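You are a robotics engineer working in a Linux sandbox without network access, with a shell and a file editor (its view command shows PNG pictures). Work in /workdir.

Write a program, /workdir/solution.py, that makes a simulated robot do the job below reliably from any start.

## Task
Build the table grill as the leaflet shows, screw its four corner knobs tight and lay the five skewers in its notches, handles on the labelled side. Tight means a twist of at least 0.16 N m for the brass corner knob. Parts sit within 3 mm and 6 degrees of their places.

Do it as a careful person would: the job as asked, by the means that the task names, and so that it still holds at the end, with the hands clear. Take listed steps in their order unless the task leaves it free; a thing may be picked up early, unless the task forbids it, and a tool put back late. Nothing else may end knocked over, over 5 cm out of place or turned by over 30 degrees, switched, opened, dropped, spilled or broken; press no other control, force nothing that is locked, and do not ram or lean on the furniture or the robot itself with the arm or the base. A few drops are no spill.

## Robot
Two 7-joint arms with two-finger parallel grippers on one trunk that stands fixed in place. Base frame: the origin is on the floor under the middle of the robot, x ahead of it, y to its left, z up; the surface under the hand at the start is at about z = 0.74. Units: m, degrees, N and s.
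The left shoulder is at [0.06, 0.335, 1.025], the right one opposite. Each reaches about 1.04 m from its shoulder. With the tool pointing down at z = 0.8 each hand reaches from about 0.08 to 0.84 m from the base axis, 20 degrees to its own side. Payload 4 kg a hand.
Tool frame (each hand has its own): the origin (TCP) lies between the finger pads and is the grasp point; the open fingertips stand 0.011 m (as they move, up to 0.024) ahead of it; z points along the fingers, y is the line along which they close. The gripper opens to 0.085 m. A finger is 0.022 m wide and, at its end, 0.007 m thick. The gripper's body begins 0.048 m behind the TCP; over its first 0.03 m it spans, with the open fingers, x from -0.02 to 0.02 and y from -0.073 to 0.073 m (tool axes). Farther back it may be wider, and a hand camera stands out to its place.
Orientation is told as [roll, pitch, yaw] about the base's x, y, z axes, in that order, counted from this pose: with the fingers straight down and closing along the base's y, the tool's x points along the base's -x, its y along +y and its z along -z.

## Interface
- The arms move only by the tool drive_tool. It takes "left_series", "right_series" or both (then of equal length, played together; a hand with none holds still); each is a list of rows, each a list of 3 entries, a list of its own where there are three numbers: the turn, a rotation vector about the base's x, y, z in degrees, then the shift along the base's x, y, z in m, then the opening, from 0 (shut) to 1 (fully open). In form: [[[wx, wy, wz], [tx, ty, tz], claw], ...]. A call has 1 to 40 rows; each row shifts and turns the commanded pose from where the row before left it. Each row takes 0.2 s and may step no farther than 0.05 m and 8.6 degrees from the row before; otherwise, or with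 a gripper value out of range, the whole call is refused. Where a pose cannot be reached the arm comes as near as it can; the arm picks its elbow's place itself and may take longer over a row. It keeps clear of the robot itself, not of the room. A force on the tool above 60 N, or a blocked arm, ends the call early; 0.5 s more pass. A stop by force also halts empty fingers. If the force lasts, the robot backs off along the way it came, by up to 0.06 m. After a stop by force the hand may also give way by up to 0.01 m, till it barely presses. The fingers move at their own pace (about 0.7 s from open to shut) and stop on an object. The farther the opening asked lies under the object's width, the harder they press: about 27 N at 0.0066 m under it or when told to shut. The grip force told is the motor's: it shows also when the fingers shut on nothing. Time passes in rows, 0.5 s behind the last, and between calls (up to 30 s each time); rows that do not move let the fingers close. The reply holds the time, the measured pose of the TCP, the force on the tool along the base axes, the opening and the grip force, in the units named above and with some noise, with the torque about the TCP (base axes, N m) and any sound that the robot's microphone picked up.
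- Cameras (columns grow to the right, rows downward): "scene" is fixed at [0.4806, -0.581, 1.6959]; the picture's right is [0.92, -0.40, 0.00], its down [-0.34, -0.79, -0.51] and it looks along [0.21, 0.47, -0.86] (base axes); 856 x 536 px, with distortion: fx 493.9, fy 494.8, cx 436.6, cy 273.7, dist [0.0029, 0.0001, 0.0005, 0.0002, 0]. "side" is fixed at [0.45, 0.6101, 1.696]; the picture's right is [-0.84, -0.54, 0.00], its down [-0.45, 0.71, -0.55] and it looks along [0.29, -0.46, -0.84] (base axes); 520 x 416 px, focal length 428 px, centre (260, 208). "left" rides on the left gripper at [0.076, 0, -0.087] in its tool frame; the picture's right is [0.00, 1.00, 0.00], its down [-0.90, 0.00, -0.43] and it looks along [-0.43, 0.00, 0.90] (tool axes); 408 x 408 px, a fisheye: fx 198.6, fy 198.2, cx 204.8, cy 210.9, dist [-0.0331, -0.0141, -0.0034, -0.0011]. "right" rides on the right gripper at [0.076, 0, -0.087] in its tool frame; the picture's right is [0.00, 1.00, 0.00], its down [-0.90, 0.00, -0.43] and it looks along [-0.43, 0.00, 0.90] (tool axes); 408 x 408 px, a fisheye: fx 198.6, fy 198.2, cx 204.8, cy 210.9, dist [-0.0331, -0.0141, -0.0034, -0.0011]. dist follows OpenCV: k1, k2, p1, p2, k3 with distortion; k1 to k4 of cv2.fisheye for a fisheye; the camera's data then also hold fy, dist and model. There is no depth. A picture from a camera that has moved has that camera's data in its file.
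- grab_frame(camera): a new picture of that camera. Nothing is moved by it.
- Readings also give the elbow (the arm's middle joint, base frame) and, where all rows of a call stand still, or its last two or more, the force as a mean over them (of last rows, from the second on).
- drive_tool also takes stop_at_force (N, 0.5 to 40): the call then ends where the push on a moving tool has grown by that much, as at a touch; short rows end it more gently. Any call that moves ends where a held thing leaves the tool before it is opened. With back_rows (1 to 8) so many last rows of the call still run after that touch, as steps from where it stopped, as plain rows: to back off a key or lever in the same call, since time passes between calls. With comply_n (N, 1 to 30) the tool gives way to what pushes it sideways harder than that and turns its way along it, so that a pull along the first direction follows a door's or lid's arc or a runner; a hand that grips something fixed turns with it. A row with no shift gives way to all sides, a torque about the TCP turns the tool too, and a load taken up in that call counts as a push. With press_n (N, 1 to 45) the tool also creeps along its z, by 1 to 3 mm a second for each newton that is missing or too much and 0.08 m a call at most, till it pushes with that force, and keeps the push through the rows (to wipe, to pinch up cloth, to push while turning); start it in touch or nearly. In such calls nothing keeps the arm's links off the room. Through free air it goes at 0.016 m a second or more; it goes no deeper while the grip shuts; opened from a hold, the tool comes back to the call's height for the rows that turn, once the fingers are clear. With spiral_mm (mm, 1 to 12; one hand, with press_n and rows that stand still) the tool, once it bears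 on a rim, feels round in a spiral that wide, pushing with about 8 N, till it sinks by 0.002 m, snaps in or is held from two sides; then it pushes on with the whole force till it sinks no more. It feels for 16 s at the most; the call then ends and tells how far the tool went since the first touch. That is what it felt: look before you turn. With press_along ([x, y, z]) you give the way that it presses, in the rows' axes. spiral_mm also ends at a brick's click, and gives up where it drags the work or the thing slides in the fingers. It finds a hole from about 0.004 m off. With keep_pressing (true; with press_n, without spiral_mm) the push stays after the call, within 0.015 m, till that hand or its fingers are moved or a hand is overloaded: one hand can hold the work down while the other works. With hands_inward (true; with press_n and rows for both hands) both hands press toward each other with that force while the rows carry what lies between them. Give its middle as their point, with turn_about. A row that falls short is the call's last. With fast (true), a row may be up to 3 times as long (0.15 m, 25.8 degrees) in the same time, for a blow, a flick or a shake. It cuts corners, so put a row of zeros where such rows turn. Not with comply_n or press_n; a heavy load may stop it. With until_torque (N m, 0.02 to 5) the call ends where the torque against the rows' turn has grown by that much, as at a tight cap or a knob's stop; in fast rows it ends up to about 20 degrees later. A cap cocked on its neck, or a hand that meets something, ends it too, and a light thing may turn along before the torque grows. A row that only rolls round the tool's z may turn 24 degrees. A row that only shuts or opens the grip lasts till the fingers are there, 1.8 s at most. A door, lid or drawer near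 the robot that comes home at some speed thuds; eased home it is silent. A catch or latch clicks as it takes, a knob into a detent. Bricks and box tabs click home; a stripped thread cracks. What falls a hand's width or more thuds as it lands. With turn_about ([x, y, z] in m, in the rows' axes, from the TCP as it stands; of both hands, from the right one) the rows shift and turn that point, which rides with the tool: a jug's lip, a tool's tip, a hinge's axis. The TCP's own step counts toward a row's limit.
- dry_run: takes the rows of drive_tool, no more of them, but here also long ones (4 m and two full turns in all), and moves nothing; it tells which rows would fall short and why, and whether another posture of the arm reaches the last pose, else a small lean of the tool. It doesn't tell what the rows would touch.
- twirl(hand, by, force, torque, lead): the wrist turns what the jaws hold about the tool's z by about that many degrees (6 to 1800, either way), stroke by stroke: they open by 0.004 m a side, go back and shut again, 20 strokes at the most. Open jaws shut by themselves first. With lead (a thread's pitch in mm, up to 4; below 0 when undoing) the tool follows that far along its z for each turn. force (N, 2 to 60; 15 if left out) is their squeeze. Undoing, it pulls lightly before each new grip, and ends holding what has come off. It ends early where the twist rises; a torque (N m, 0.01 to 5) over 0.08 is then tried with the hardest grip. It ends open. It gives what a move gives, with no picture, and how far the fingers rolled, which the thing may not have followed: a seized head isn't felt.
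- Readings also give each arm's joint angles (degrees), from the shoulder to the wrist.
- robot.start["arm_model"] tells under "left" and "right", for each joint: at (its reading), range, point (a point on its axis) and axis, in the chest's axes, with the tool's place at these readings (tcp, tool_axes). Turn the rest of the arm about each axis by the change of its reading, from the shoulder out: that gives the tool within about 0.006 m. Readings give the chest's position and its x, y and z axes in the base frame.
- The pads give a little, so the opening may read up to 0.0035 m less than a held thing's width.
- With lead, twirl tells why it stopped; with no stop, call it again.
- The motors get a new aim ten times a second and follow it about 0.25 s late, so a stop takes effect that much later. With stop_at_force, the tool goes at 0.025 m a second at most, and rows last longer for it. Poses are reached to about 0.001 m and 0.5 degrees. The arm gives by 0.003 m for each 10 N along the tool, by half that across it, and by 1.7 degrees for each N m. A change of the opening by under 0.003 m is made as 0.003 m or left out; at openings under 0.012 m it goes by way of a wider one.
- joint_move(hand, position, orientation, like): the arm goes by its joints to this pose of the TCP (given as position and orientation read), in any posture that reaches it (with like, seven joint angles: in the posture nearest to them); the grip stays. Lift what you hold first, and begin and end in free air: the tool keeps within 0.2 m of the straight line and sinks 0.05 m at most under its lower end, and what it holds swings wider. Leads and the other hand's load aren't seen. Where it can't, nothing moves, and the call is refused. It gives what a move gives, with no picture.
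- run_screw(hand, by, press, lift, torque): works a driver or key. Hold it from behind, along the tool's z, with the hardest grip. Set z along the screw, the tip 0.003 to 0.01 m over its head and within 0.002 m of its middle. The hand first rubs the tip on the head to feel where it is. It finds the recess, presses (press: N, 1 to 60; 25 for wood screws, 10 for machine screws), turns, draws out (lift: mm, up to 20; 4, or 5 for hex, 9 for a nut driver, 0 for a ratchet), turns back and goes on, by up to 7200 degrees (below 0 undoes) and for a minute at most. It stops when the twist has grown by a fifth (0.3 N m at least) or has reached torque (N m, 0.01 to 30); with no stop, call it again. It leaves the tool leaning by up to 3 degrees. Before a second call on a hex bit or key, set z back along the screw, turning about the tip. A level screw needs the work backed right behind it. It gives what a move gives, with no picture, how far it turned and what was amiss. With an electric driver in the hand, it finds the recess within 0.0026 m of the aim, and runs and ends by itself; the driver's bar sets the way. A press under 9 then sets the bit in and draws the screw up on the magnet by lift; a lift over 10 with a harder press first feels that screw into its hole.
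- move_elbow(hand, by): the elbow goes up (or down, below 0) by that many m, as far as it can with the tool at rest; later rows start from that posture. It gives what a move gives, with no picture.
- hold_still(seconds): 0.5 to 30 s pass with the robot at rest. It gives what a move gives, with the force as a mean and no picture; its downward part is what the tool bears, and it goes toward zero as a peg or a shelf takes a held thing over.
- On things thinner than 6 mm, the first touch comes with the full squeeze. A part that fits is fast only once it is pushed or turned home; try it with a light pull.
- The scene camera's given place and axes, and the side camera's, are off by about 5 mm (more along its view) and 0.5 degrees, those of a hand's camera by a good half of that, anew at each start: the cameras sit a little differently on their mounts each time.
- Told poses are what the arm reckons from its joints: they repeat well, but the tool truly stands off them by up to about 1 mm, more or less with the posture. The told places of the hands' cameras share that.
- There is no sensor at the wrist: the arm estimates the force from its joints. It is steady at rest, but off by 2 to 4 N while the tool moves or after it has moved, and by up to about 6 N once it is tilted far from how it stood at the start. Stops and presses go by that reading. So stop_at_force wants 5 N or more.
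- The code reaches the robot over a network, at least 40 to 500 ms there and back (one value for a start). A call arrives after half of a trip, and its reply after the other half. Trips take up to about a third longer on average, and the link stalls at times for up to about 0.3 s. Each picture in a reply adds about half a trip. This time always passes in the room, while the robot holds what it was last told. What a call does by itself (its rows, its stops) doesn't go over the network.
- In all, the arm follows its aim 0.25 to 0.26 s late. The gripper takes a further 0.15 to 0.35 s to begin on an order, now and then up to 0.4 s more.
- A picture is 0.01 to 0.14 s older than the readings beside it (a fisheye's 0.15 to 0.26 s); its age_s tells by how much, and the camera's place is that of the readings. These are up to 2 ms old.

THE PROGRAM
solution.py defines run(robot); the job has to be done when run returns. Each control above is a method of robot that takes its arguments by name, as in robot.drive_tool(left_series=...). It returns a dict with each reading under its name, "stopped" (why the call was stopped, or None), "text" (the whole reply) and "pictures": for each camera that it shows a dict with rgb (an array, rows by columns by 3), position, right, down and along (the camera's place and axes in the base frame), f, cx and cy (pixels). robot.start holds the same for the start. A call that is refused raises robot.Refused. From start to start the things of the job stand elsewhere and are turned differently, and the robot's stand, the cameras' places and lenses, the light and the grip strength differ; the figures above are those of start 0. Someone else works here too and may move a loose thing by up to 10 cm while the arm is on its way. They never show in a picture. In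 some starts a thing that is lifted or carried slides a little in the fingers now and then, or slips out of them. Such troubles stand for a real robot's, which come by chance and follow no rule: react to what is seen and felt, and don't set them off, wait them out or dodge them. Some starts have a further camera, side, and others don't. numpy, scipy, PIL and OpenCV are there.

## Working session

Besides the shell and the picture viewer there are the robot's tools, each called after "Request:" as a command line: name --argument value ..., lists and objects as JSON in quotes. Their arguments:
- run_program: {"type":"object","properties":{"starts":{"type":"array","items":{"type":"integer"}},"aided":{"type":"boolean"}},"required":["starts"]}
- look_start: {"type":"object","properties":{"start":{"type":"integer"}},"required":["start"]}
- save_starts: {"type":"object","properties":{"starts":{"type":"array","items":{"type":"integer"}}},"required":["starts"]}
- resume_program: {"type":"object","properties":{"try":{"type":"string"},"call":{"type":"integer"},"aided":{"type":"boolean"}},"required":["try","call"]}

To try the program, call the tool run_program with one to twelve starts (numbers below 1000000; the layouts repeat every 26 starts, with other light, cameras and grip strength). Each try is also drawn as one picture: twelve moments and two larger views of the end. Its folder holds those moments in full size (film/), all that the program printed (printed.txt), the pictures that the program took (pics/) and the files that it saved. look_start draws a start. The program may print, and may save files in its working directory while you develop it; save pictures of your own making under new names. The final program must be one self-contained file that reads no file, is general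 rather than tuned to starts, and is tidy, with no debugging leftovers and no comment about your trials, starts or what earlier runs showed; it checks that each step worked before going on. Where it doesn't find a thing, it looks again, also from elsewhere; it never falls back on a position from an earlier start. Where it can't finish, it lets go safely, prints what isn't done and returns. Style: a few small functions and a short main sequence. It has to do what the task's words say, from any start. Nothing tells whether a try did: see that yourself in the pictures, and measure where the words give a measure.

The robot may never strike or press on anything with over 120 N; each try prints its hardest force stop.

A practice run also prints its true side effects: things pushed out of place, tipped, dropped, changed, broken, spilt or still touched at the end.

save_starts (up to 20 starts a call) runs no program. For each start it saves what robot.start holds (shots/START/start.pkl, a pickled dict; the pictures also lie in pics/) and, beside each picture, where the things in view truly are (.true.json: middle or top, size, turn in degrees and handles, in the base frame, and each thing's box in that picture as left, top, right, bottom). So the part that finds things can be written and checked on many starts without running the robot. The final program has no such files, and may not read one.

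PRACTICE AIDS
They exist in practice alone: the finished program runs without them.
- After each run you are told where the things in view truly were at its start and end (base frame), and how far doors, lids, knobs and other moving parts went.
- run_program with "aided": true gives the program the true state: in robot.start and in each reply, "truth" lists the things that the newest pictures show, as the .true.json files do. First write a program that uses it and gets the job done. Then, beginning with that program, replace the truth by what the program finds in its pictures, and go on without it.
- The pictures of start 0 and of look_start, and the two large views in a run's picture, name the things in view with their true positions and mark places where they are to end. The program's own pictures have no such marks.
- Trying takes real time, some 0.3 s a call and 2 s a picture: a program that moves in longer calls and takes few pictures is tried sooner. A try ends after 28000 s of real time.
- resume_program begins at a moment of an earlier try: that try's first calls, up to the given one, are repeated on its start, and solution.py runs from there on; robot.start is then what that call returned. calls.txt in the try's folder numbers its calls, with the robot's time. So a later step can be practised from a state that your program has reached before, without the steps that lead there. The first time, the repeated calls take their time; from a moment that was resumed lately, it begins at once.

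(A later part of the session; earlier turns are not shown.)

```bash
cd /workdir && ls && wc -l src/*.py dev/*.py && cat build.sh && cat src/a_geometry.py src/b_parts.py
```

```text
build.sh
dev
pics
runs
shots
solution.py
src
start0
tmp
   203 src/a_geometry.py
   414 src/b_parts.py
   367 src/c_vision.py
   225 src/d_arms.py
   241 src/e_shop.py
   140 src/f_plan.py
   406 src/g_skills.py
    49 dev/base.py
    23 dev/data.py
    36 dev/e1.py
    25 dev/e10.py
    24 dev/e11.py
    55 dev/e2.py
    22 dev/e3.py
    35 dev/e4.py
    19 dev/e5.py
    31 dev/e6.py
    22 dev/e7.py
    33 dev/e8.py
    22 dev/e9.py
   132 dev/fake.py
    21 dev/hand.py
    23 dev/lg.py
   161 dev/motion.py
    41 dev/notes.py
    43 dev/offline.py
    49 dev/pk.py
    63 dev/vw.py
     6 dev/vw2.py
    30 dev/x.py
    79 dev/x20.py
  3040 total
#!/bin/bash
# ./build.sh dev [experiment.py]  |  ./build.sh final
cd /workdir
if [ "$1" = final ]; then cat src/[a-z]_*.py | grep -v '#dev$' > solution.py
else cat src/[a-z]_*.py dev/notes.py $2 > solution.py; fi
python3 -c "import ast;ast.parse(open('solution.py').read())"; python3 -m pyflakes solution.py 2>/dev/null | head
"""Builds the table grill: grates, long walls, end walls, corner knobs, skewers.

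The hand cameras find every part by fitting its model to their pictures. A planner picks the hand and the grasp,
with a regrasp on the table where one grasp won't do. Every step is checked and redone if need be.
Lengths are in metres and angles in degrees, except in the part drawings, which are in millimetres.
"""
import collections
import contextlib
import functools
import itertools

import cv2
import numpy as np
from scipy.ndimage import map_coordinates
from scipy.spatial.transform import Rotation

cv2.setNumThreads(1)
X, Y, Z = np.eye(3)
MM = 0.001
TABLE = 0.74
PLUS_MINUS = (1, -1)


class Trouble(Exception):
    """A step did not work out; the job goes on from a fresh look."""


class Stuck(Trouble):
    """An arm did not get where it was sent."""


class NoWay(Trouble):
    """An arm has no clear way to a pose."""


class Gone(Trouble):
    """A thing is not where it was last seen."""

    def __str__(self):
        return f"the {self.args[0].kind.name} is not where it was"


class Slip(Gone):
    """A part is no longer in the hand."""

    def __str__(self):
        return f"the {self.args[0].kind.name} has slipped from the hand"


# ---------------------------------------------------------------- geometry

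def vec(*values):
    return np.array(values, float)


def norm(v):
    return np.sqrt(dot(v, v))


def dot(a, b):
    return np.einsum("...i,...i", a, b)


def unit(v):
    return v / (norm(v)[..., None] + 1e-12)


def sin(degrees):
    return np.sin(np.radians(degrees))


def cos(degrees):
    return np.cos(np.radians(degrees))


def angle(a, b):
    return np.degrees(np.arctan2(norm(np.cross(a, b)), dot(a, b)))


def turn(axis, degrees=1.0):
    spin = np.asarray(axis, float) * np.radians(degrees)[..., None]
    return Rotation.from_rotvec(spin.reshape(-1, 3)).as_matrix().reshape(spin.shape + (3,))


def rotvec(R):
    return Rotation.from_matrix(R).as_rotvec(degrees=True)


def grid(*axes):
    return np.array(list(itertools.product(*axes)), float)


class Pose:
    """A rigid frame with origin p and rotation R, or an array of such frames."""

    def __init__(self, p=(0, 0, 0), R=np.eye(3)):
        p, R = np.asarray(p, float), np.asarray(R, float)
        shape = np.broadcast_shapes(p.shape[:-1], R.shape[:-2])
        self.p, self.R = np.broadcast_to(p, shape + (3,)), np.broadcast_to(R, shape + (3, 3))
        self.x, self.y, self.z = np.moveaxis(self.R, -1, 0)

    @staticmethod
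    def join(poses):
        return Pose(np.vstack([a.p.reshape(-1, 3) for a in poses]), np.vstack([a.R.reshape(-1, 3, 3) for a in poses]))

    def __len__(self):
        return len(self.p)

    def __getitem__(self, index):
        return Pose(self.p[index], self.R[index])

    def __matmul__(self, other):
        if isinstance(other, Pose):
            return Pose(self.p + (self.R @ other.p[..., None])[..., 0], self.R @ other.R)
        other = np.asarray(other)
        return other @ np.swapaxes(self.R, -1, -2) + (self.p if other.ndim == 1 else self.p[..., None, :])

    def __iter__(self):
        return (self[i] for i in range(len(self)))

    def __add__(self, shift):
        return Pose(self.p + shift, self.R)

    def inv(self):
        back = np.linalg.inv(self.R)
        return Pose(-(back @ self.p[..., None])[..., 0], back)

    def back(self, distance):
        return self + self.z * -np.asarray(distance)[..., None]

    def nudged(self, twist):
        """Shifted and turned along its own axes by a vector of three millimetres and three degrees."""
        return self @ Pose(twist[..., :3] * MM, turn(twist[..., 3:]))

    def twist_to(self, other):
        step = self.inv() @ other
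        return np.concatenate([step.p / MM, rotvec(step.R)], axis=-1)


def twists_about(frame):
    """The unit twists along a frame's axes, as twists along the axes in which the frame is given."""
    return Pose().twist_to(frame.nudged(0.01 * np.eye(6)) @ frame.inv()) * 100


def spun(axis, degrees, about=(0, 0, 0)):
    return Pose(about) @ Pose(R=turn(axis, degrees)) @ Pose(-np.asarray(about))


class Solids:
    """Boxes, given by their frames and half sizes, and rounded off by a radius; a ball is a box of no size."""

    def __init__(self, frames, half, radius=0.0):
        self.frames, self.half, self.radius = frames, half, np.broadcast_to(radius, len(half))

    @staticmethod
    def drawn(ranges):
        """From rows of x, y and z ranges in millimetres."""
        ranges = np.array(ranges, float) * MM
        return Solids(Pose(ranges.mean(2)), np.ptp(ranges, axis=2) / 2)

    @staticmethod
    def of_balls(balls):
        return Solids(Pose(balls[:, :3]), 0 * balls[:, :3], balls[:, 3])

    @staticmethod
    def join(groups):
        return Solids(Pose.join([g.frames for g in groups]), np.vstack([g.half for g in groups]),
                      np.concatenate([g.radius for g in groups]))

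    def __getitem__(self, index):
        return Solids(self.frames[index], self.half[index], self.radius[index])

    def at(self, pose):
        return Solids(pose @ self.frames, self.half, self.radius)

    def local(self, points):
        return (np.reshape(points, (1, -1, 3)) - self.frames.p[:, None]) @ self.frames.R

    def distances(self, points):
        excess = np.abs(self.local(points)) - self.half[:, None]
        return norm(np.maximum(excess, 0)) + np.minimum(excess.max(-1), 0) - self.radius[:, None]

    def gaps(self, pose, balls):
        """The gap between each box nearby and a set of balls at a pose."""
        centres = pose @ balls[:, :3]
        near = self[self.distances(centres.mean(0))[:, 0] < norm(centres - centres.mean(0)).max() + 0.08]
        return (near.distances(centres) - balls[:, 3]).min(1)

    def clearance(self, poses, balls):
        return np.array([self.gaps(pose, balls).min(initial=0.05) for pose in poses])

    def bar(self, poses, balls, margin):
        """Whether balls that move through these poses get nearer to a box than a margin, and than they began."""
        gaps = np.array([(self.distances(pose @ balls[:, :3]) - balls[:, 3]).min(1) for pose in poses])
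        return (gaps < np.minimum(gaps[0], margin) - 0.0005).any()

    def hide(self, points, eye):
        """Which points are out of sight from the eye."""
        start = self.local(points)
        way = self.local(eye) - start + 1e-12
        reach = (self.half + 0.8 * self.radius[:, None] - 1e-5)[:, None] / np.abs(way)
        enter, leave = (-start / way - reach).max(-1), (-start / way + reach).min(-1)
        return ((leave > np.maximum(enter, 0)) & (enter < 1)).any(0)


# ---------------------------------------------------------------- the hand

MOUNT = Pose((0.0763, 0, -0.0866), np.array([[0, 1, 0], [-0.9028, 0, -0.43], [-0.43, 0, 0.9028]]).T)
OPEN = 0.085
RELEASE = 0.012
IN_PADS = vec(1, 0, 1, 0, 1, 0)     # the twists that keep a thing flat on the pads


def tip_reach(gap):
    """How far the fingertips stand ahead of the TCP at this opening."""
    return np.sqrt(0.0575 ** 2 - (gap / 2 - 0.0055) ** 2) - 0.033


@functools.lru_cache(None)
def hand_balls(gap):
    """Rows of x, y, z and radius in the tool frame that fill the fingers, the wrist and the camera."""
    g, tip = gap / 2, tip_reach(gap)
    bend = np.arctan2(tip + 0.033, g - 0.0055) - 0.992
    knee = vec(0.0306 + 0.0317 * np.cos(bend), -0.0835 + 0.0317 * np.sin(bend))
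    heel, joint, root = vec(g + 0.0257, tip - 0.051), vec(g + 0.0077, tip - 0.0445), vec(0.0132, -0.0775)
    finger = [(x, g + 0.004, tip - z, 0.004) for x in (-0.0075, 0, 0.0075) for z in (0.004, 0.010, 0.017)]
    finger += [(x, g + 0.007, tip - 0.028, 0.007) for x in (-0.005, 0.005)]
    finger += [(x, *(heel + t * (knee - heel)), 0.009) for x in (-0.006, 0.006) for t in (0, 0.33, 0.67, 1)]
    finger += [(x, *(joint + t * (root - joint)), 0.008) for x in (-0.012, 0, 0.012) for t in (0, 0.25, 0.5, 0.75)]
    finger += [(0, 0.035, -0.088, 0.018)]
    wrist = [(0, 0, -0.103, 0.038), (0, 0, -0.125, 0.04)] + [(0, 0, -z, 0.048) for z in np.arange(0.16, 0.33, 0.03)]
    camera = [(0.05, 0, -0.115, 0.016), (0.08, 0, -0.097, 0.022), (-0.045, 0, -0.11, 0.02)]
    camera += [(0.06, y, -0.16, 0.028) for y in (-0.025, 0, 0.025)]
    return np.array(finger + [(x, -y, z, r) for x, y, z, r in finger] + wrist + camera)


def finger_balls(gap):
    """The part of the hand that its own camera sees."""
    balls = hand_balls(round(gap, 3))
    return balls[(balls[:, 0] < 0.04) & (balls[:, 2] > -0.11)]


def tool_frame(p, z, y):
    return Pose(p, np.stack([np.cross(y, z), y, z], -1))


# The tool's pose on a part before and after the fingers shut; only with a firm grasp is a part put into the grill.
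Grasp = collections.namedtuple("Grasp", "pick hold width opening cost firm")


def pinches(x, depth, width, leans, cost=0.0, frame=Pose(), play=0.018, firm=True):
    """Grasps from above that close along a frame's y, with the fingertips' lower corner at a height in millimetres."""
    grasps = []
    for lean, side, flip in grid(leans, PLUS_MINUS, PLUS_MINUS)[2 * (leans[0] == 0):]:
        z = vec(side * sin(lean), 0, -cos(lean))
        tip = vec(x + 6 * z[0], 0, depth + 11 * sin(lean)) * MM
        hold = frame @ tool_frame(tip - z * tip_reach(width), z, flip * Y)
        grasps.append(Grasp(hold, hold, width, width + play, cost + (lean / 35) ** 2, firm))
    return grasps


def slanted_pinches(grasps, slants, depth=0.014):
    """The same for a plate's top edge with the fingers at a slant to the plate, which swings into line in them."""
    slanted = []
    for grasp, slant in itertools.product(grasps, slants):
        swing, room = spun(X, slant, 0.07 * Z), depth * np.tan(np.radians(slant))
        pick = swing @ grasp.hold + swing.y * -room / 2
        slanted.append(grasp._replace(pick=pick, opening=round(abs(room) + 0.016, 3), cost=grasp.cost + (slant / 50) ** 2))
    return slanted


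# ---------------------------------------------------------------- the parts

# Red minus green, green minus blue and brightness, with the table as white: the mean and the spread of each.
COLOURS = {
    "table": ((0.00, -0.01, 0.95), (0.025, 0.025, 0.17)),
    "steel": ((0.05, 0.07, 0.80), (0.025, 0.025, 0.30)),
    "iron": ((0.02, -0.01, 0.48), (0.030, 0.030, 0.17)),
    "red": ((0.58, 0.03, 0.50), (0.110, 0.045, 0.30)),
    "wood": ((0.22, 0.20, 0.80), (0.050, 0.050, 0.25)),
    "handle": ((0.18, 0.06, 0.50), (0.050, 0.040, 0.14)),
    "brass": ((0.16, 0.42, 0.90), (0.090, 0.085, 0.40)),
}
LAYER = {name: i for i, name in enumerate([*COLOURS, "brown", "not red", "dark", "along", "askew", "open"])}


def span(half, middle=0.0):
    return middle - half, middle + half


def box_patches(ranges, colour, step):
    """Rows of place, normal times area and colour layer that cover the faces of a box."""
    ranges, rows = np.array(ranges, float), []
    sizes = np.ptp(ranges, axis=1)
    ticks = [np.linspace(lo + 1, hi - 1, int(np.ceil((hi - lo) / step))) for lo, hi in ranges]
    for axis, side in itertools.product(range(3), (0, 1)):
        points = grid(*[ranges[i, side:side + 1] if i == axis else ticks[i] for i in range(3)])
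        area = sizes.prod() / sizes[axis] / len(points) * (2 * side - 1) * np.eye(3)[axis]
        rows += [(*point, *area, LAYER[colour]) for point in points]
    return rows


def turned_patches(profile, colour, frame=Pose(), count=12, weight=1.0):
    """The same for a profile of (radius, height) corners that is turned about a frame's z."""
    rows = []
    for (r0, z0), (r1, z1) in zip(profile, profile[1:]):
        rings = int(np.ceil(np.hypot(r1 - r0, z1 - z0) / 5))
        for i in range(rings):
            r, z = vec(r0, z0) + (i + 0.5) / rings * vec(r1 - r0, z1 - z0)
            area = vec(z1 - z0, 0, r0 - r1) * 2 * np.pi * r / rings / count * weight
            for R in turn(Z, (np.arange(count) + 0.4 * len(rows) / count) * 360 / count):
                rows.append((*(frame @ (R @ vec(r, 0, z))), *(frame.R @ R @ area), LAYER[colour]))
    return rows


def strokes(start, end, step):
    """Rows of place and direction times length along a line that shows in pictures."""
    start, end = vec(*start), vec(*end)
    count = int(np.ceil(norm(end - start) / step))
    return [(*(start + (i + 0.5) / count * (end - start)), *(end - start) / count) for i in range(count)]


def sharp_edges(solids, step):
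    """Points on the outer edges of touching boxes, each with the normals of its two faces."""
    rows = []
    for middle, half in zip(solids.frames.p, solids.half):
        for axis, s, t in itertools.product(np.eye(3), PLUS_MINUS, PLUS_MINUS):
            a, b = s * np.roll(axis, 1), t * np.roll(axis, 2)
            for along in np.linspace(-1, 1, int(2 * half @ axis / step) + 2)[1:-1]:
                rows.append((middle + half * (along * axis + a + b), a, b))
    points, a, b = np.moveaxis(np.array(rows), 1, 0)
    filled = sum(solids.distances(points + 1e-4 * (s * a + t * b)).min(0) < 0 for s, t in grid(PLUS_MINUS, PLUS_MINUS))
    return np.array(rows)[filled % 2 == 1]


def turned_edges(profile, frame=Pose(), count=16):
    """The same for a turned profile, taken as a body of flat facets."""
    corners, facet = np.array([(r, 0, z) for r, z in profile]) * MM, turn(Z, 180 / count)
    normals, rows = unit(np.cross(Y, np.diff(corners, axis=0))), []
    for start, end, normal in zip(corners, corners[1:], normals):
        rows += [(p, facet @ normal, normal @ facet) for p in np.linspace(start, end, int(norm(end - start) / 0.003) + 2)[1:-1]]
    rows += zip(corners[1:], normals, normals[1:])
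    rows = np.vstack([np.array(rows) @ (frame.R @ R).T for R in turn(Z, np.arange(count) * 360 / count)])
    return rows + (frame.p, 0 * X, 0 * X)


def disc(radius, heights):
    """Boxes that nearly fill a disc."""
    return [(span(radius * cos(a)), span(radius * sin(a)), heights) for a in (20, 45, 70)]


def pan_drawing():
    boxes = [(span(61.25), span(120), (19.5, 21)), (span(61.25), span(2), (19.5, 40))]
< truncated lines 403-407 >
...(4.45, 130 * sy), (0, 110.5)))
        for lip in (-3, 3):
            boxes.append((span(1.45, 65 * sx + lip), span(3.2, 122.4 * sy), (40, 110.5)))
            boxes.append((span(3.2, 57.4 * sx), span(1.45, 130 * sy + lip), (40, 110.5)))
    return boxes


class Kind:
    """What is known of one sort of part. Its origin is the middle of its underside, z is up."""
    name = ""
    boxes = ()
    edge_boxes = ()          # its finer shape
    edges = None             # what gives the precise pose, if not the edges of those boxes
    channel = vec(1, 1, 1) / 3
    outline_only = False
    patches = ()
    marks = ()               # patches that tell the twins apart
    lines = ()
    line_width = 0.0         # what a millimetre of line is worth in square millimetres of colour
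    colour = ""              # the colour to look for, and where it lies on the part
    spot = (0, 0, 0)
    spot_size = 20
    mimics = ()              # other colours that the cover may show
    cover = None             # balls that cover it in a picture
    homes = ()               # where it is kept, in the bench's frame
    loose = True
    heights = (0,)
    tilts = Pose(R=[np.eye(3)])     # how it may lean as it lies
    yaws = range(0, 360, 15)
    spread = (8, 8, 8, 8, 8, 8)
    twins = Pose(R=[np.eye(3)])     # poses that have the same outline
    near_misses = ()         # poses that share many of its edges
    same = Pose(R=[np.eye(3)])      # poses that are just as good
    grasps = ()
    seats = ()               # its places in the grill, in the pan's frame
    hover = 0.03             # how far above its place it is lined up
    rests = Pose(R=[np.eye(3)])     # how it may be put down on the table
    slide = (2, 0.5, 4, 0.5, 3, 0.5)   # how far off it may sit in the fingers: across, between them, down, and about these
    tolerance = (2.5, 2.5, 2.2, 3, 3, 3)   # how far off its seat it may seem, in its own axes
    watch = None             # the tool's axis along which the other hand's camera watches it being lined up
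    hull = None              # balls that fill it

    def __init__(self):
        self.solids = Solids.drawn(self.boxes)
        if self.edge_boxes:
            self.edge_solids = Solids.drawn(self.edge_boxes)
            self.edges = sharp_edges(self.edge_solids, 0.004) if self.edges is None else self.edges
        self.patches, self.marks, lines = np.array(self.patches), np.array(self.marks), np.reshape(self.lines, (-1, 6))
        self.line_points, self.line_steps, self.spot = lines[:, :3] * MM, lines[:, 3:], vec(*self.spot) * MM
        areas = norm(self.patches[:, 3:6])
        self.mean_size = areas.sum() / 4 + 0.6 * self.line_width * norm(self.line_steps).sum()
        self.cover = MM * (np.c_[self.patches[:, :3], 0.7 * np.sqrt(areas) + 1] if self.cover is None else self.cover)
        self.corners = np.vstack([c + h * grid(*[PLUS_MINUS] * 3) for c, h in zip(self.solids.frames.p, self.solids.half)])
        self.spread, self.slide = vec(*self.spread), vec(*self.slide)
        if self.loose:
            skin = MM * np.array([(*row[:3], 2) for box in self.boxes for row in box_patches(box, "red", 16)])
            self.landmarks = skin[::1 + len(skin) // 16, :3] + MM * Z
            self.hull = skin if self.hull is None else MM * self.hull
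        body = hand_balls(0.02)[hand_balls(0.02)[:, 2] < -0.05]
        self.grasps = [g for g in self.grasps if self.solids.gaps(g.hold, body).min(initial=1) > 0.003]
        if self.grasps:
            self.picks, self.holds = (Pose.join([g[i] for g in self.grasps]) for i in (0, 1))
            self.firm = np.array([g.firm for g in self.grasps])

    def like(self, pose, model):
        """Of the poses that are as good as one, that which is turned most like a model."""
        poses = pose @ self.same
        return poses[norm(model.twist_to(poses)[:, 3:]).argmin()]

    def lookalikes(self, pose):
        """Other poses that may be the true one, each with how much better it has to fit to be believed."""
        return [(pose @ miss, 0.04) for miss in self.near_misses]

    def rest(self, random):
        """A pose in which it can be put down, drawn by lot, in the bench's frame."""
        place = vec(random.uniform(-0.22, 0.15), random.uniform(-0.55, 0.55) * random.choice((0.5, 1)), 0)
        pose = Pose(place, turn(Z, random.uniform(0, 360))) @ self.rests[random.integers(len(self.rests))]
        overhang = (pose @ self.corners).clip((-0.215, -0.59, -1), (1, 0.59, 1)) - pose @ self.corners
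        return pose + (overhang.max(0) + overhang.min(0))


class Pan(Kind):
    name = "pan"
    edge_boxes = pan_drawing()
    boxes = edge_boxes + [(span(3, 65 * s), span(3, 130 * t), (110, 122)) for s, t in grid(PLUS_MINUS, PLUS_MINUS)]
    patches = box_patches((span(68), span(133), (20, 38)), "steel", 20)
    lines = [row for x in (-67.7, -61.2, 61.2, 67.7) for row in strokes((x, -120, 40), (x, 120, 40), 20)] + [
        row for y in (-133, -120, 0, 120, 133) for row in strokes((-55, y, 40), (55, y, 40), 20)]
    line_width = 15
    colour, spot, spot_size, heights = "steel", (0, 0, 30), 110, (30,)
    mimics, cover = ("handle", "iron"), grid((-65, 65), (-130, 130), range(5, 115, 8), [8])
    yaws = range(-90, 90, 10)
    spread = (12, 12, 0, 0, 0, 5)


class Grate(Kind):
    name = "grate"
    fin = (span(19.5), span(6), (6, 28))
    boxes = [fin, (span(60), span(57.5), (0, 6))]
    edge_boxes = [fin] + [(span(4.25, 55.75 * s), span(57.5), (0, 6)) for s in PLUS_MINUS] + [
        (span(52), span(3.8, 13.42 * i), (0, 6)) for i in range(-4, 5)]
    patches = box_patches(boxes[1], "iron", 12)
    lines = [row for y in np.arange(-57.5, 58, 11.5) for row in strokes((-50, y, 6), (50, y, 6), 20)] + [
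        row for x in (-60, 60) for row in strokes((x, -57, 6), (x, 57, 6), 12)]
    line_width = 12
    colour, spot, spot_size, heights = "iron", (0, 0, 6), 90, (6, 40)
    yaws = range(0, 180, 10)
    spread = (8, 8, 5, 5, 5, 5)
    same, near_misses = spun(Z, (0, 180)), Pose([-0.0134 * Y, 0.0134 * Y, -0.008 * X, 0.008 * X])
    grasps = pinches(0, 9, 0.012, range(0, 51, 10)) + pinches(0, 9, 0.039, range(0, 41, 10), 1, spun(Z, 90))
    seats = [Pose((0, y, 0.0335)) for y in (-0.061, 0.061)]


def outline(half):
    corners = [(-half, 0, 0), (half, 0, 0), (half, 0, 70), (-half, 0, 70)]
    return [row for i in range(4) for row in strokes(corners[i - 1], corners[i], 10)]


class Wall(Kind):
    line_width = 10
    channel = vec(1, -1, 0)
    outline_only = True
    colour, spot, spot_size, heights = "red", (0, 0, 35), 40, (5, 20, 40, 75)
    twins = spun((X, X, Y, Z), (0, 180, 180, 180), (0, 0, 0.035))
    near_misses = Pose.join([spun(X, (-30, -15, 15, 30), height * Z) for height in (0, 0.07)])
    spread = (10, 10, 10, 12, 6, 6)
    tolerance = (10, 2.5, 2.2, 3, 2, 2)
    hover, watch, slide = 0.097, Y, (3, 0.3, 5, 0.4, 4, 0.4)
    flat_pinches = [g for x, side in grid((0, -20, 20), PLUS_MINUS) for g in pinches(
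        x, -1.8, 0.07, (0, 8), 2 + abs(x) / 20, spun(X, 90 * side) + 0.035 * Z, 0.01, False)]

    def rest(self, random):
        """It has to lie with its top edge over the table's edge to be taken up again, if it has no handle to lie on."""
        if self is END_WALL and random.random() < 0.97:
            return super().rest(random)
        side = random.integers(-1, 2)
        edge = vec(random.uniform(-0.15, 0.1), 0.61 * side, 0) if side else vec(-0.235, random.uniform(-0.5, 0.5), 0)
        return Pose(edge, turn(Z, 180 - 90 * side)) @ Pose((-0.048, 0, 0.001), turn(Z, -90) @ turn(X, -90))


class LongWall(Wall):
    name = "long wall"
    boxes = [(span(124.5), span(1), (0, 70))]
    edge_boxes = [(span(124.5), span(1), (0, 62))] + [(span(17.5, x), span(1), (62, 70)) for x in (-66, -22, 22, 66)] + [
        (span(16, 108.5 * s), span(1), (62, 70)) for s in PLUS_MINUS]
    marks = [(x + shift, 1.1 * s, 66, 0, s, 0, LAYER[colour]) for x, s in grid(range(-88, 89, 44), PLUS_MINUS)
             for shift, colour in ((-11, "red"), (-1, "not red"), (1, "not red"), (11, "red"))]
    patches = box_patches(boxes[0], "red", 14)
    lines = outline(124.5)
    homes = [Pose((-0.035, y, 0.003)) for y in (0.21, 0.262)]
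    tilts, yaws = spun(X, range(-90, 91, 30)), range(0, 180, 10)
    same = spun(Z, (0, 180))
    grasps = [g for x, depth in grid((0, -22, 22), (38, 46)) for g in pinches(x, depth, 0.002, range(0, 56, 11), abs(x) / 30 + depth / 8 - 4.75)]
    grasps += slanted_pinches(pinches(0, 56, 0.002, range(0, 46, 15), 1), (-60, -40, -20, 20, 40, 60)) + Wall.flat_pinches
    seats = [Pose((x, 0, 0.04), turn(Z, 90)) for x in (0.065, -0.065)]


class EndWall(Wall):
    """Its handle is on the side of -y."""
    name = "end wall"
    edge_boxes = [(span(59.5), span(1), (0, 70))]
    boxes = edge_boxes + [(span(34), span(6.5, -22), span(6.5, 48)), (span(34), (-22, -1), span(2, 48))]
    patches = box_patches(boxes[0], "red", 10)
    marks = turned_patches([(6, -29), (6, 29)], "brown", Pose((0, -22, 48), turn(Y, 90)), 8)
    lines = outline(59.5)
    homes = [Pose((-0.15, y, 0.003), turn(Z, -90)) for y in (-0.08, 0.08)]
    tilts, yaws = spun(X, range(-90, 91, 22)), range(0, 180, 10)
    grasps = [g for x in (0, -18, 18) for g in pinches(x, 55, 0.002, range(0, 46, 15), abs(x) / 20)]
    grasps = slanted_pinches(grasps, (-60, -45, -30, -15, 0, 20, 40, 60)) + Wall.flat_pinches
    seats = [Pose((0, -0.13, 0.04)), Pose((0, 0.13, 0.04), turn(Z, 180))]
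    rests = spun(X, (59, 69)) @ Pose((0, 0.022, -0.048)) + 0.0065 * Z


PITCH, THREAD = 0.001, 0.006    # how far a knob sinks in one turn, and in all
TIGHT = 0.2          # N m, with a margin over what the task asks
KNOB_PLAY = 0.034    # the opening at which the fingers roll round a knob


class Knob(Kind):
    name = "knob"
    boxes = [(span(12), span(12), (0, 23.5))]
    edge_boxes = disc(10.7, (0.2, 2.8)) + disc(6, (2.8, 8.7)) + disc(11.6, (8.7, 17.3)) + disc(8.5, (17.3, 19.8))
    head = [(12, 8.5), (12, 17.3), (9.5, 20), (6, 22.2), (0, 23.5)]
    edges = turned_edges([(3.3, 2), (3.3, 0), (11, 0), (11, 3), (6.5, 3), (6.5, 8.5)] + head, count=24)
    hull = np.array([(0, 0, 11.75, 14)])
    channel = vec(0, 1, -1)
    patches = turned_patches([(4, 0), (11, 0)] + head, "brass", count=14)
    colour, spot, spot_size, heights = "brass", (0, 0, 11.75), 16, (12, 32, 55, 85, 122)
    yaws = (0,)
    spread = (4, 4, 4, 0, 0, 0)
    same = spun(Z, range(0, 360, 20))
    grasps = [g for depth in (2, 5) for g in pinches(0, depth, 0.024, (0, 5, 10, 16, 24, 32, 40), 0.8 * (depth - 2), play=0.014)]
    grasps += [g for skew, step in ((0, 15), (30, 30), (-30, 30), (60, 60), (-60, 60), (90, 360), (-90, 360)) for lean in range(0, 181, step)
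               for g in pinches(0, 7.75, 0.024, [0], 3 + 4 * abs(sin(2 * skew)), spun(Y, lean, 0.01175 * Z) @ spun(X, skew, 0.01175 * Z),
                                0.016 + 0.006 * (skew % 90 > 0), False)]
    rests = Pose.join([Pose(), Pose(), spun(Y, 90, 0.01175 * Z)])
    seats = [Pose((0.065 * sx, 0.13 * sy, 0.1165)) for sx, sy in grid(PLUS_MINUS, PLUS_MINUS)]
    hover, watch, slide, tolerance = 0.025, X, (0, 0, 4, 0, 0, 0), (3, 3, 3, 20, 20, 360)

    def lookalikes(self, pose):
        """It may stand or lean, and unless it is on a stud it may lie on its head or its side, where its edges show less well."""
        ways = ((0, 360, 0), (45, 45, 0.15), (180, 360, -0.06), (90, 15, -0.08))[:2 if pose.p[2] > TABLE + 0.1 else 4]
        return [(Pose(pose @ self.spot, turn(Z, yaw) @ turn(Y, tilt)) @ Pose(-self.spot), handicap)
                for tilt, step, handicap in ways for yaw in range(0, 360, step)]


class Skewer(Kind):
    """Its origin is on its axis, and x points to its tip."""
    name = "skewer"
    boxes = [((-121.5, -64), span(7.3), span(7.3)), ((-64, 121.5), span(2.5), span(2.5))]
    axis, handle = spun(Y, 90), [(0, -121.5), (4.5, -121.5), (7.3, -116), (7.3, -77), (5, -68.5)]
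    edge_boxes = [((-64.5, 110), span(2.5), span(2.5)), ((-116, -72), span(4.8), span(4.8))]
    edges = np.vstack([sharp_edges(Solids.drawn(edge_boxes[:1]), 0.005), turned_edges(handle + [(4.5, -68), (4.5, -64.5), (2.5, -64.5)], axis)])
    patches = turned_patches(handle, "handle", axis, 10) + turned_patches([(4.5, -68), (4.5, -64.5)], "brass", axis, 10)
    lines = [row for y in (-2.7, 2.7) for row in strokes((-60, y, 0), (110, y, 0), 8)]
    line_width = 3
    homes = [Pose((-0.005, -0.212 - 0.044 * i, 0.02)) for i in range(5)]
    colour, spot, spot_size, heights = "handle", (-95, 0, 0), 14, (7, 20, 50, 100)
    tilts, yaws = spun(Y, (0, 15, 30, -15)), range(0, 360, 3)
    spread = (5, 3, 3, 0, 1.5, 1.5)
    same = spun(X, (0, 180))
    grasps = [g for x, depth in grid((0, -20, 20, 50), (-13, -3)) for g in pinches(
        x, depth, 0.005, range(0, 37, 12), abs(x) / 15 + 2 * (depth > -5), play=0.014)]
    grasps += [g for x in (-90, -104) for g in pinches(x, -4.5, 0.0148, range(0, 37, 12), 5, play=0.014, firm=False)]
    grasps += [g for x, tilt in grid((-84, -100), (-14, -7, 7, 14))
               for g in pinches(x, -3.2, 0.0148, range(0, 46, 9), 6 + abs(tilt) / 7, spun(X, tilt), 0.0065, False)]
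    seats = [Pose((-0.0207, 0.044 * i, 0.102)) for i in (2, 1, 0, -1, -2)]
    rests = spun(Y, [1.7]) + 0.0047 * Z
    hover, watch, slide, tolerance = 0.05, Y, (1.5, 0.3, 4, 0, 3, 0.5), (2.2, 3, 4, 360, 3, 2)


class Bench(Kind):
    """The table with the stands, the racks and the skewer board that are fixed to it."""
    name = "bench"
    wood = [(span(12, -150), span(40, 80 * s), (0, 19)) for s in PLUS_MINUS]
    wood += [(span(60, -35), span(12, y), (0, 19)) for y in (210, 262)] + [((-115, 105), (-405, -195), (0, 3))]
    wood += [(span(6, x), (-405, -195), (0, 18)) for x in (-50, 70)]
    boxes = [((-235, 465), span(610), (-50, 0))] + wood
    patches = [row for box in wood[:5] for row in box_patches(box, "wood", 14) if row[5] > 0]
    loose, colour, spread = False, "wood", (10, 10, 0, 0, 0, 1)


class Leaflet(Kind):
    """Its y runs up its face from the middle of its lower edge."""
    name = "leaflet"
    boxes = [(span(210), (0, 320), (-300, 0))]
    patches = [(x + u, y + v, 0, 0, 0, 500, LAYER["dark"]) for x, y in ((51, 62), (153, 68), (-153, 195), (51, 210))
               for u, v in grid((-25, 0, 25), (-9, 9))]
    lines = [row for y in (0, 143) for row in strokes((-210, y, 0), (210, y, 0), 15)] + [
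        row for x in (-210, -102, 0, 102, 210) for row in strokes((x, 0, 0), (x, 143, 0), 15)]
    line_width = 15
    loose, colour = False, "dark"
    mimics, cover = ("handle", "iron", "red", "brass"), grid(range(-190, 191, 20), range(40, 280, 20), [0], [16])
    upright = Pose(R=turn(Z, -90) @ turn(X, 60))
    spread = (10, 0, 8, 0, 3, 0)


PAN, GRATE, LONG_WALL, END_WALL, KNOB, SKEWER = Pan(), Grate(), LongWall(), EndWall(), Knob(), Skewer()
BENCH, LEAFLET = Bench(), Leaflet()
PARTS = (GRATE, LONG_WALL, END_WALL, KNOB, SKEWER)
```

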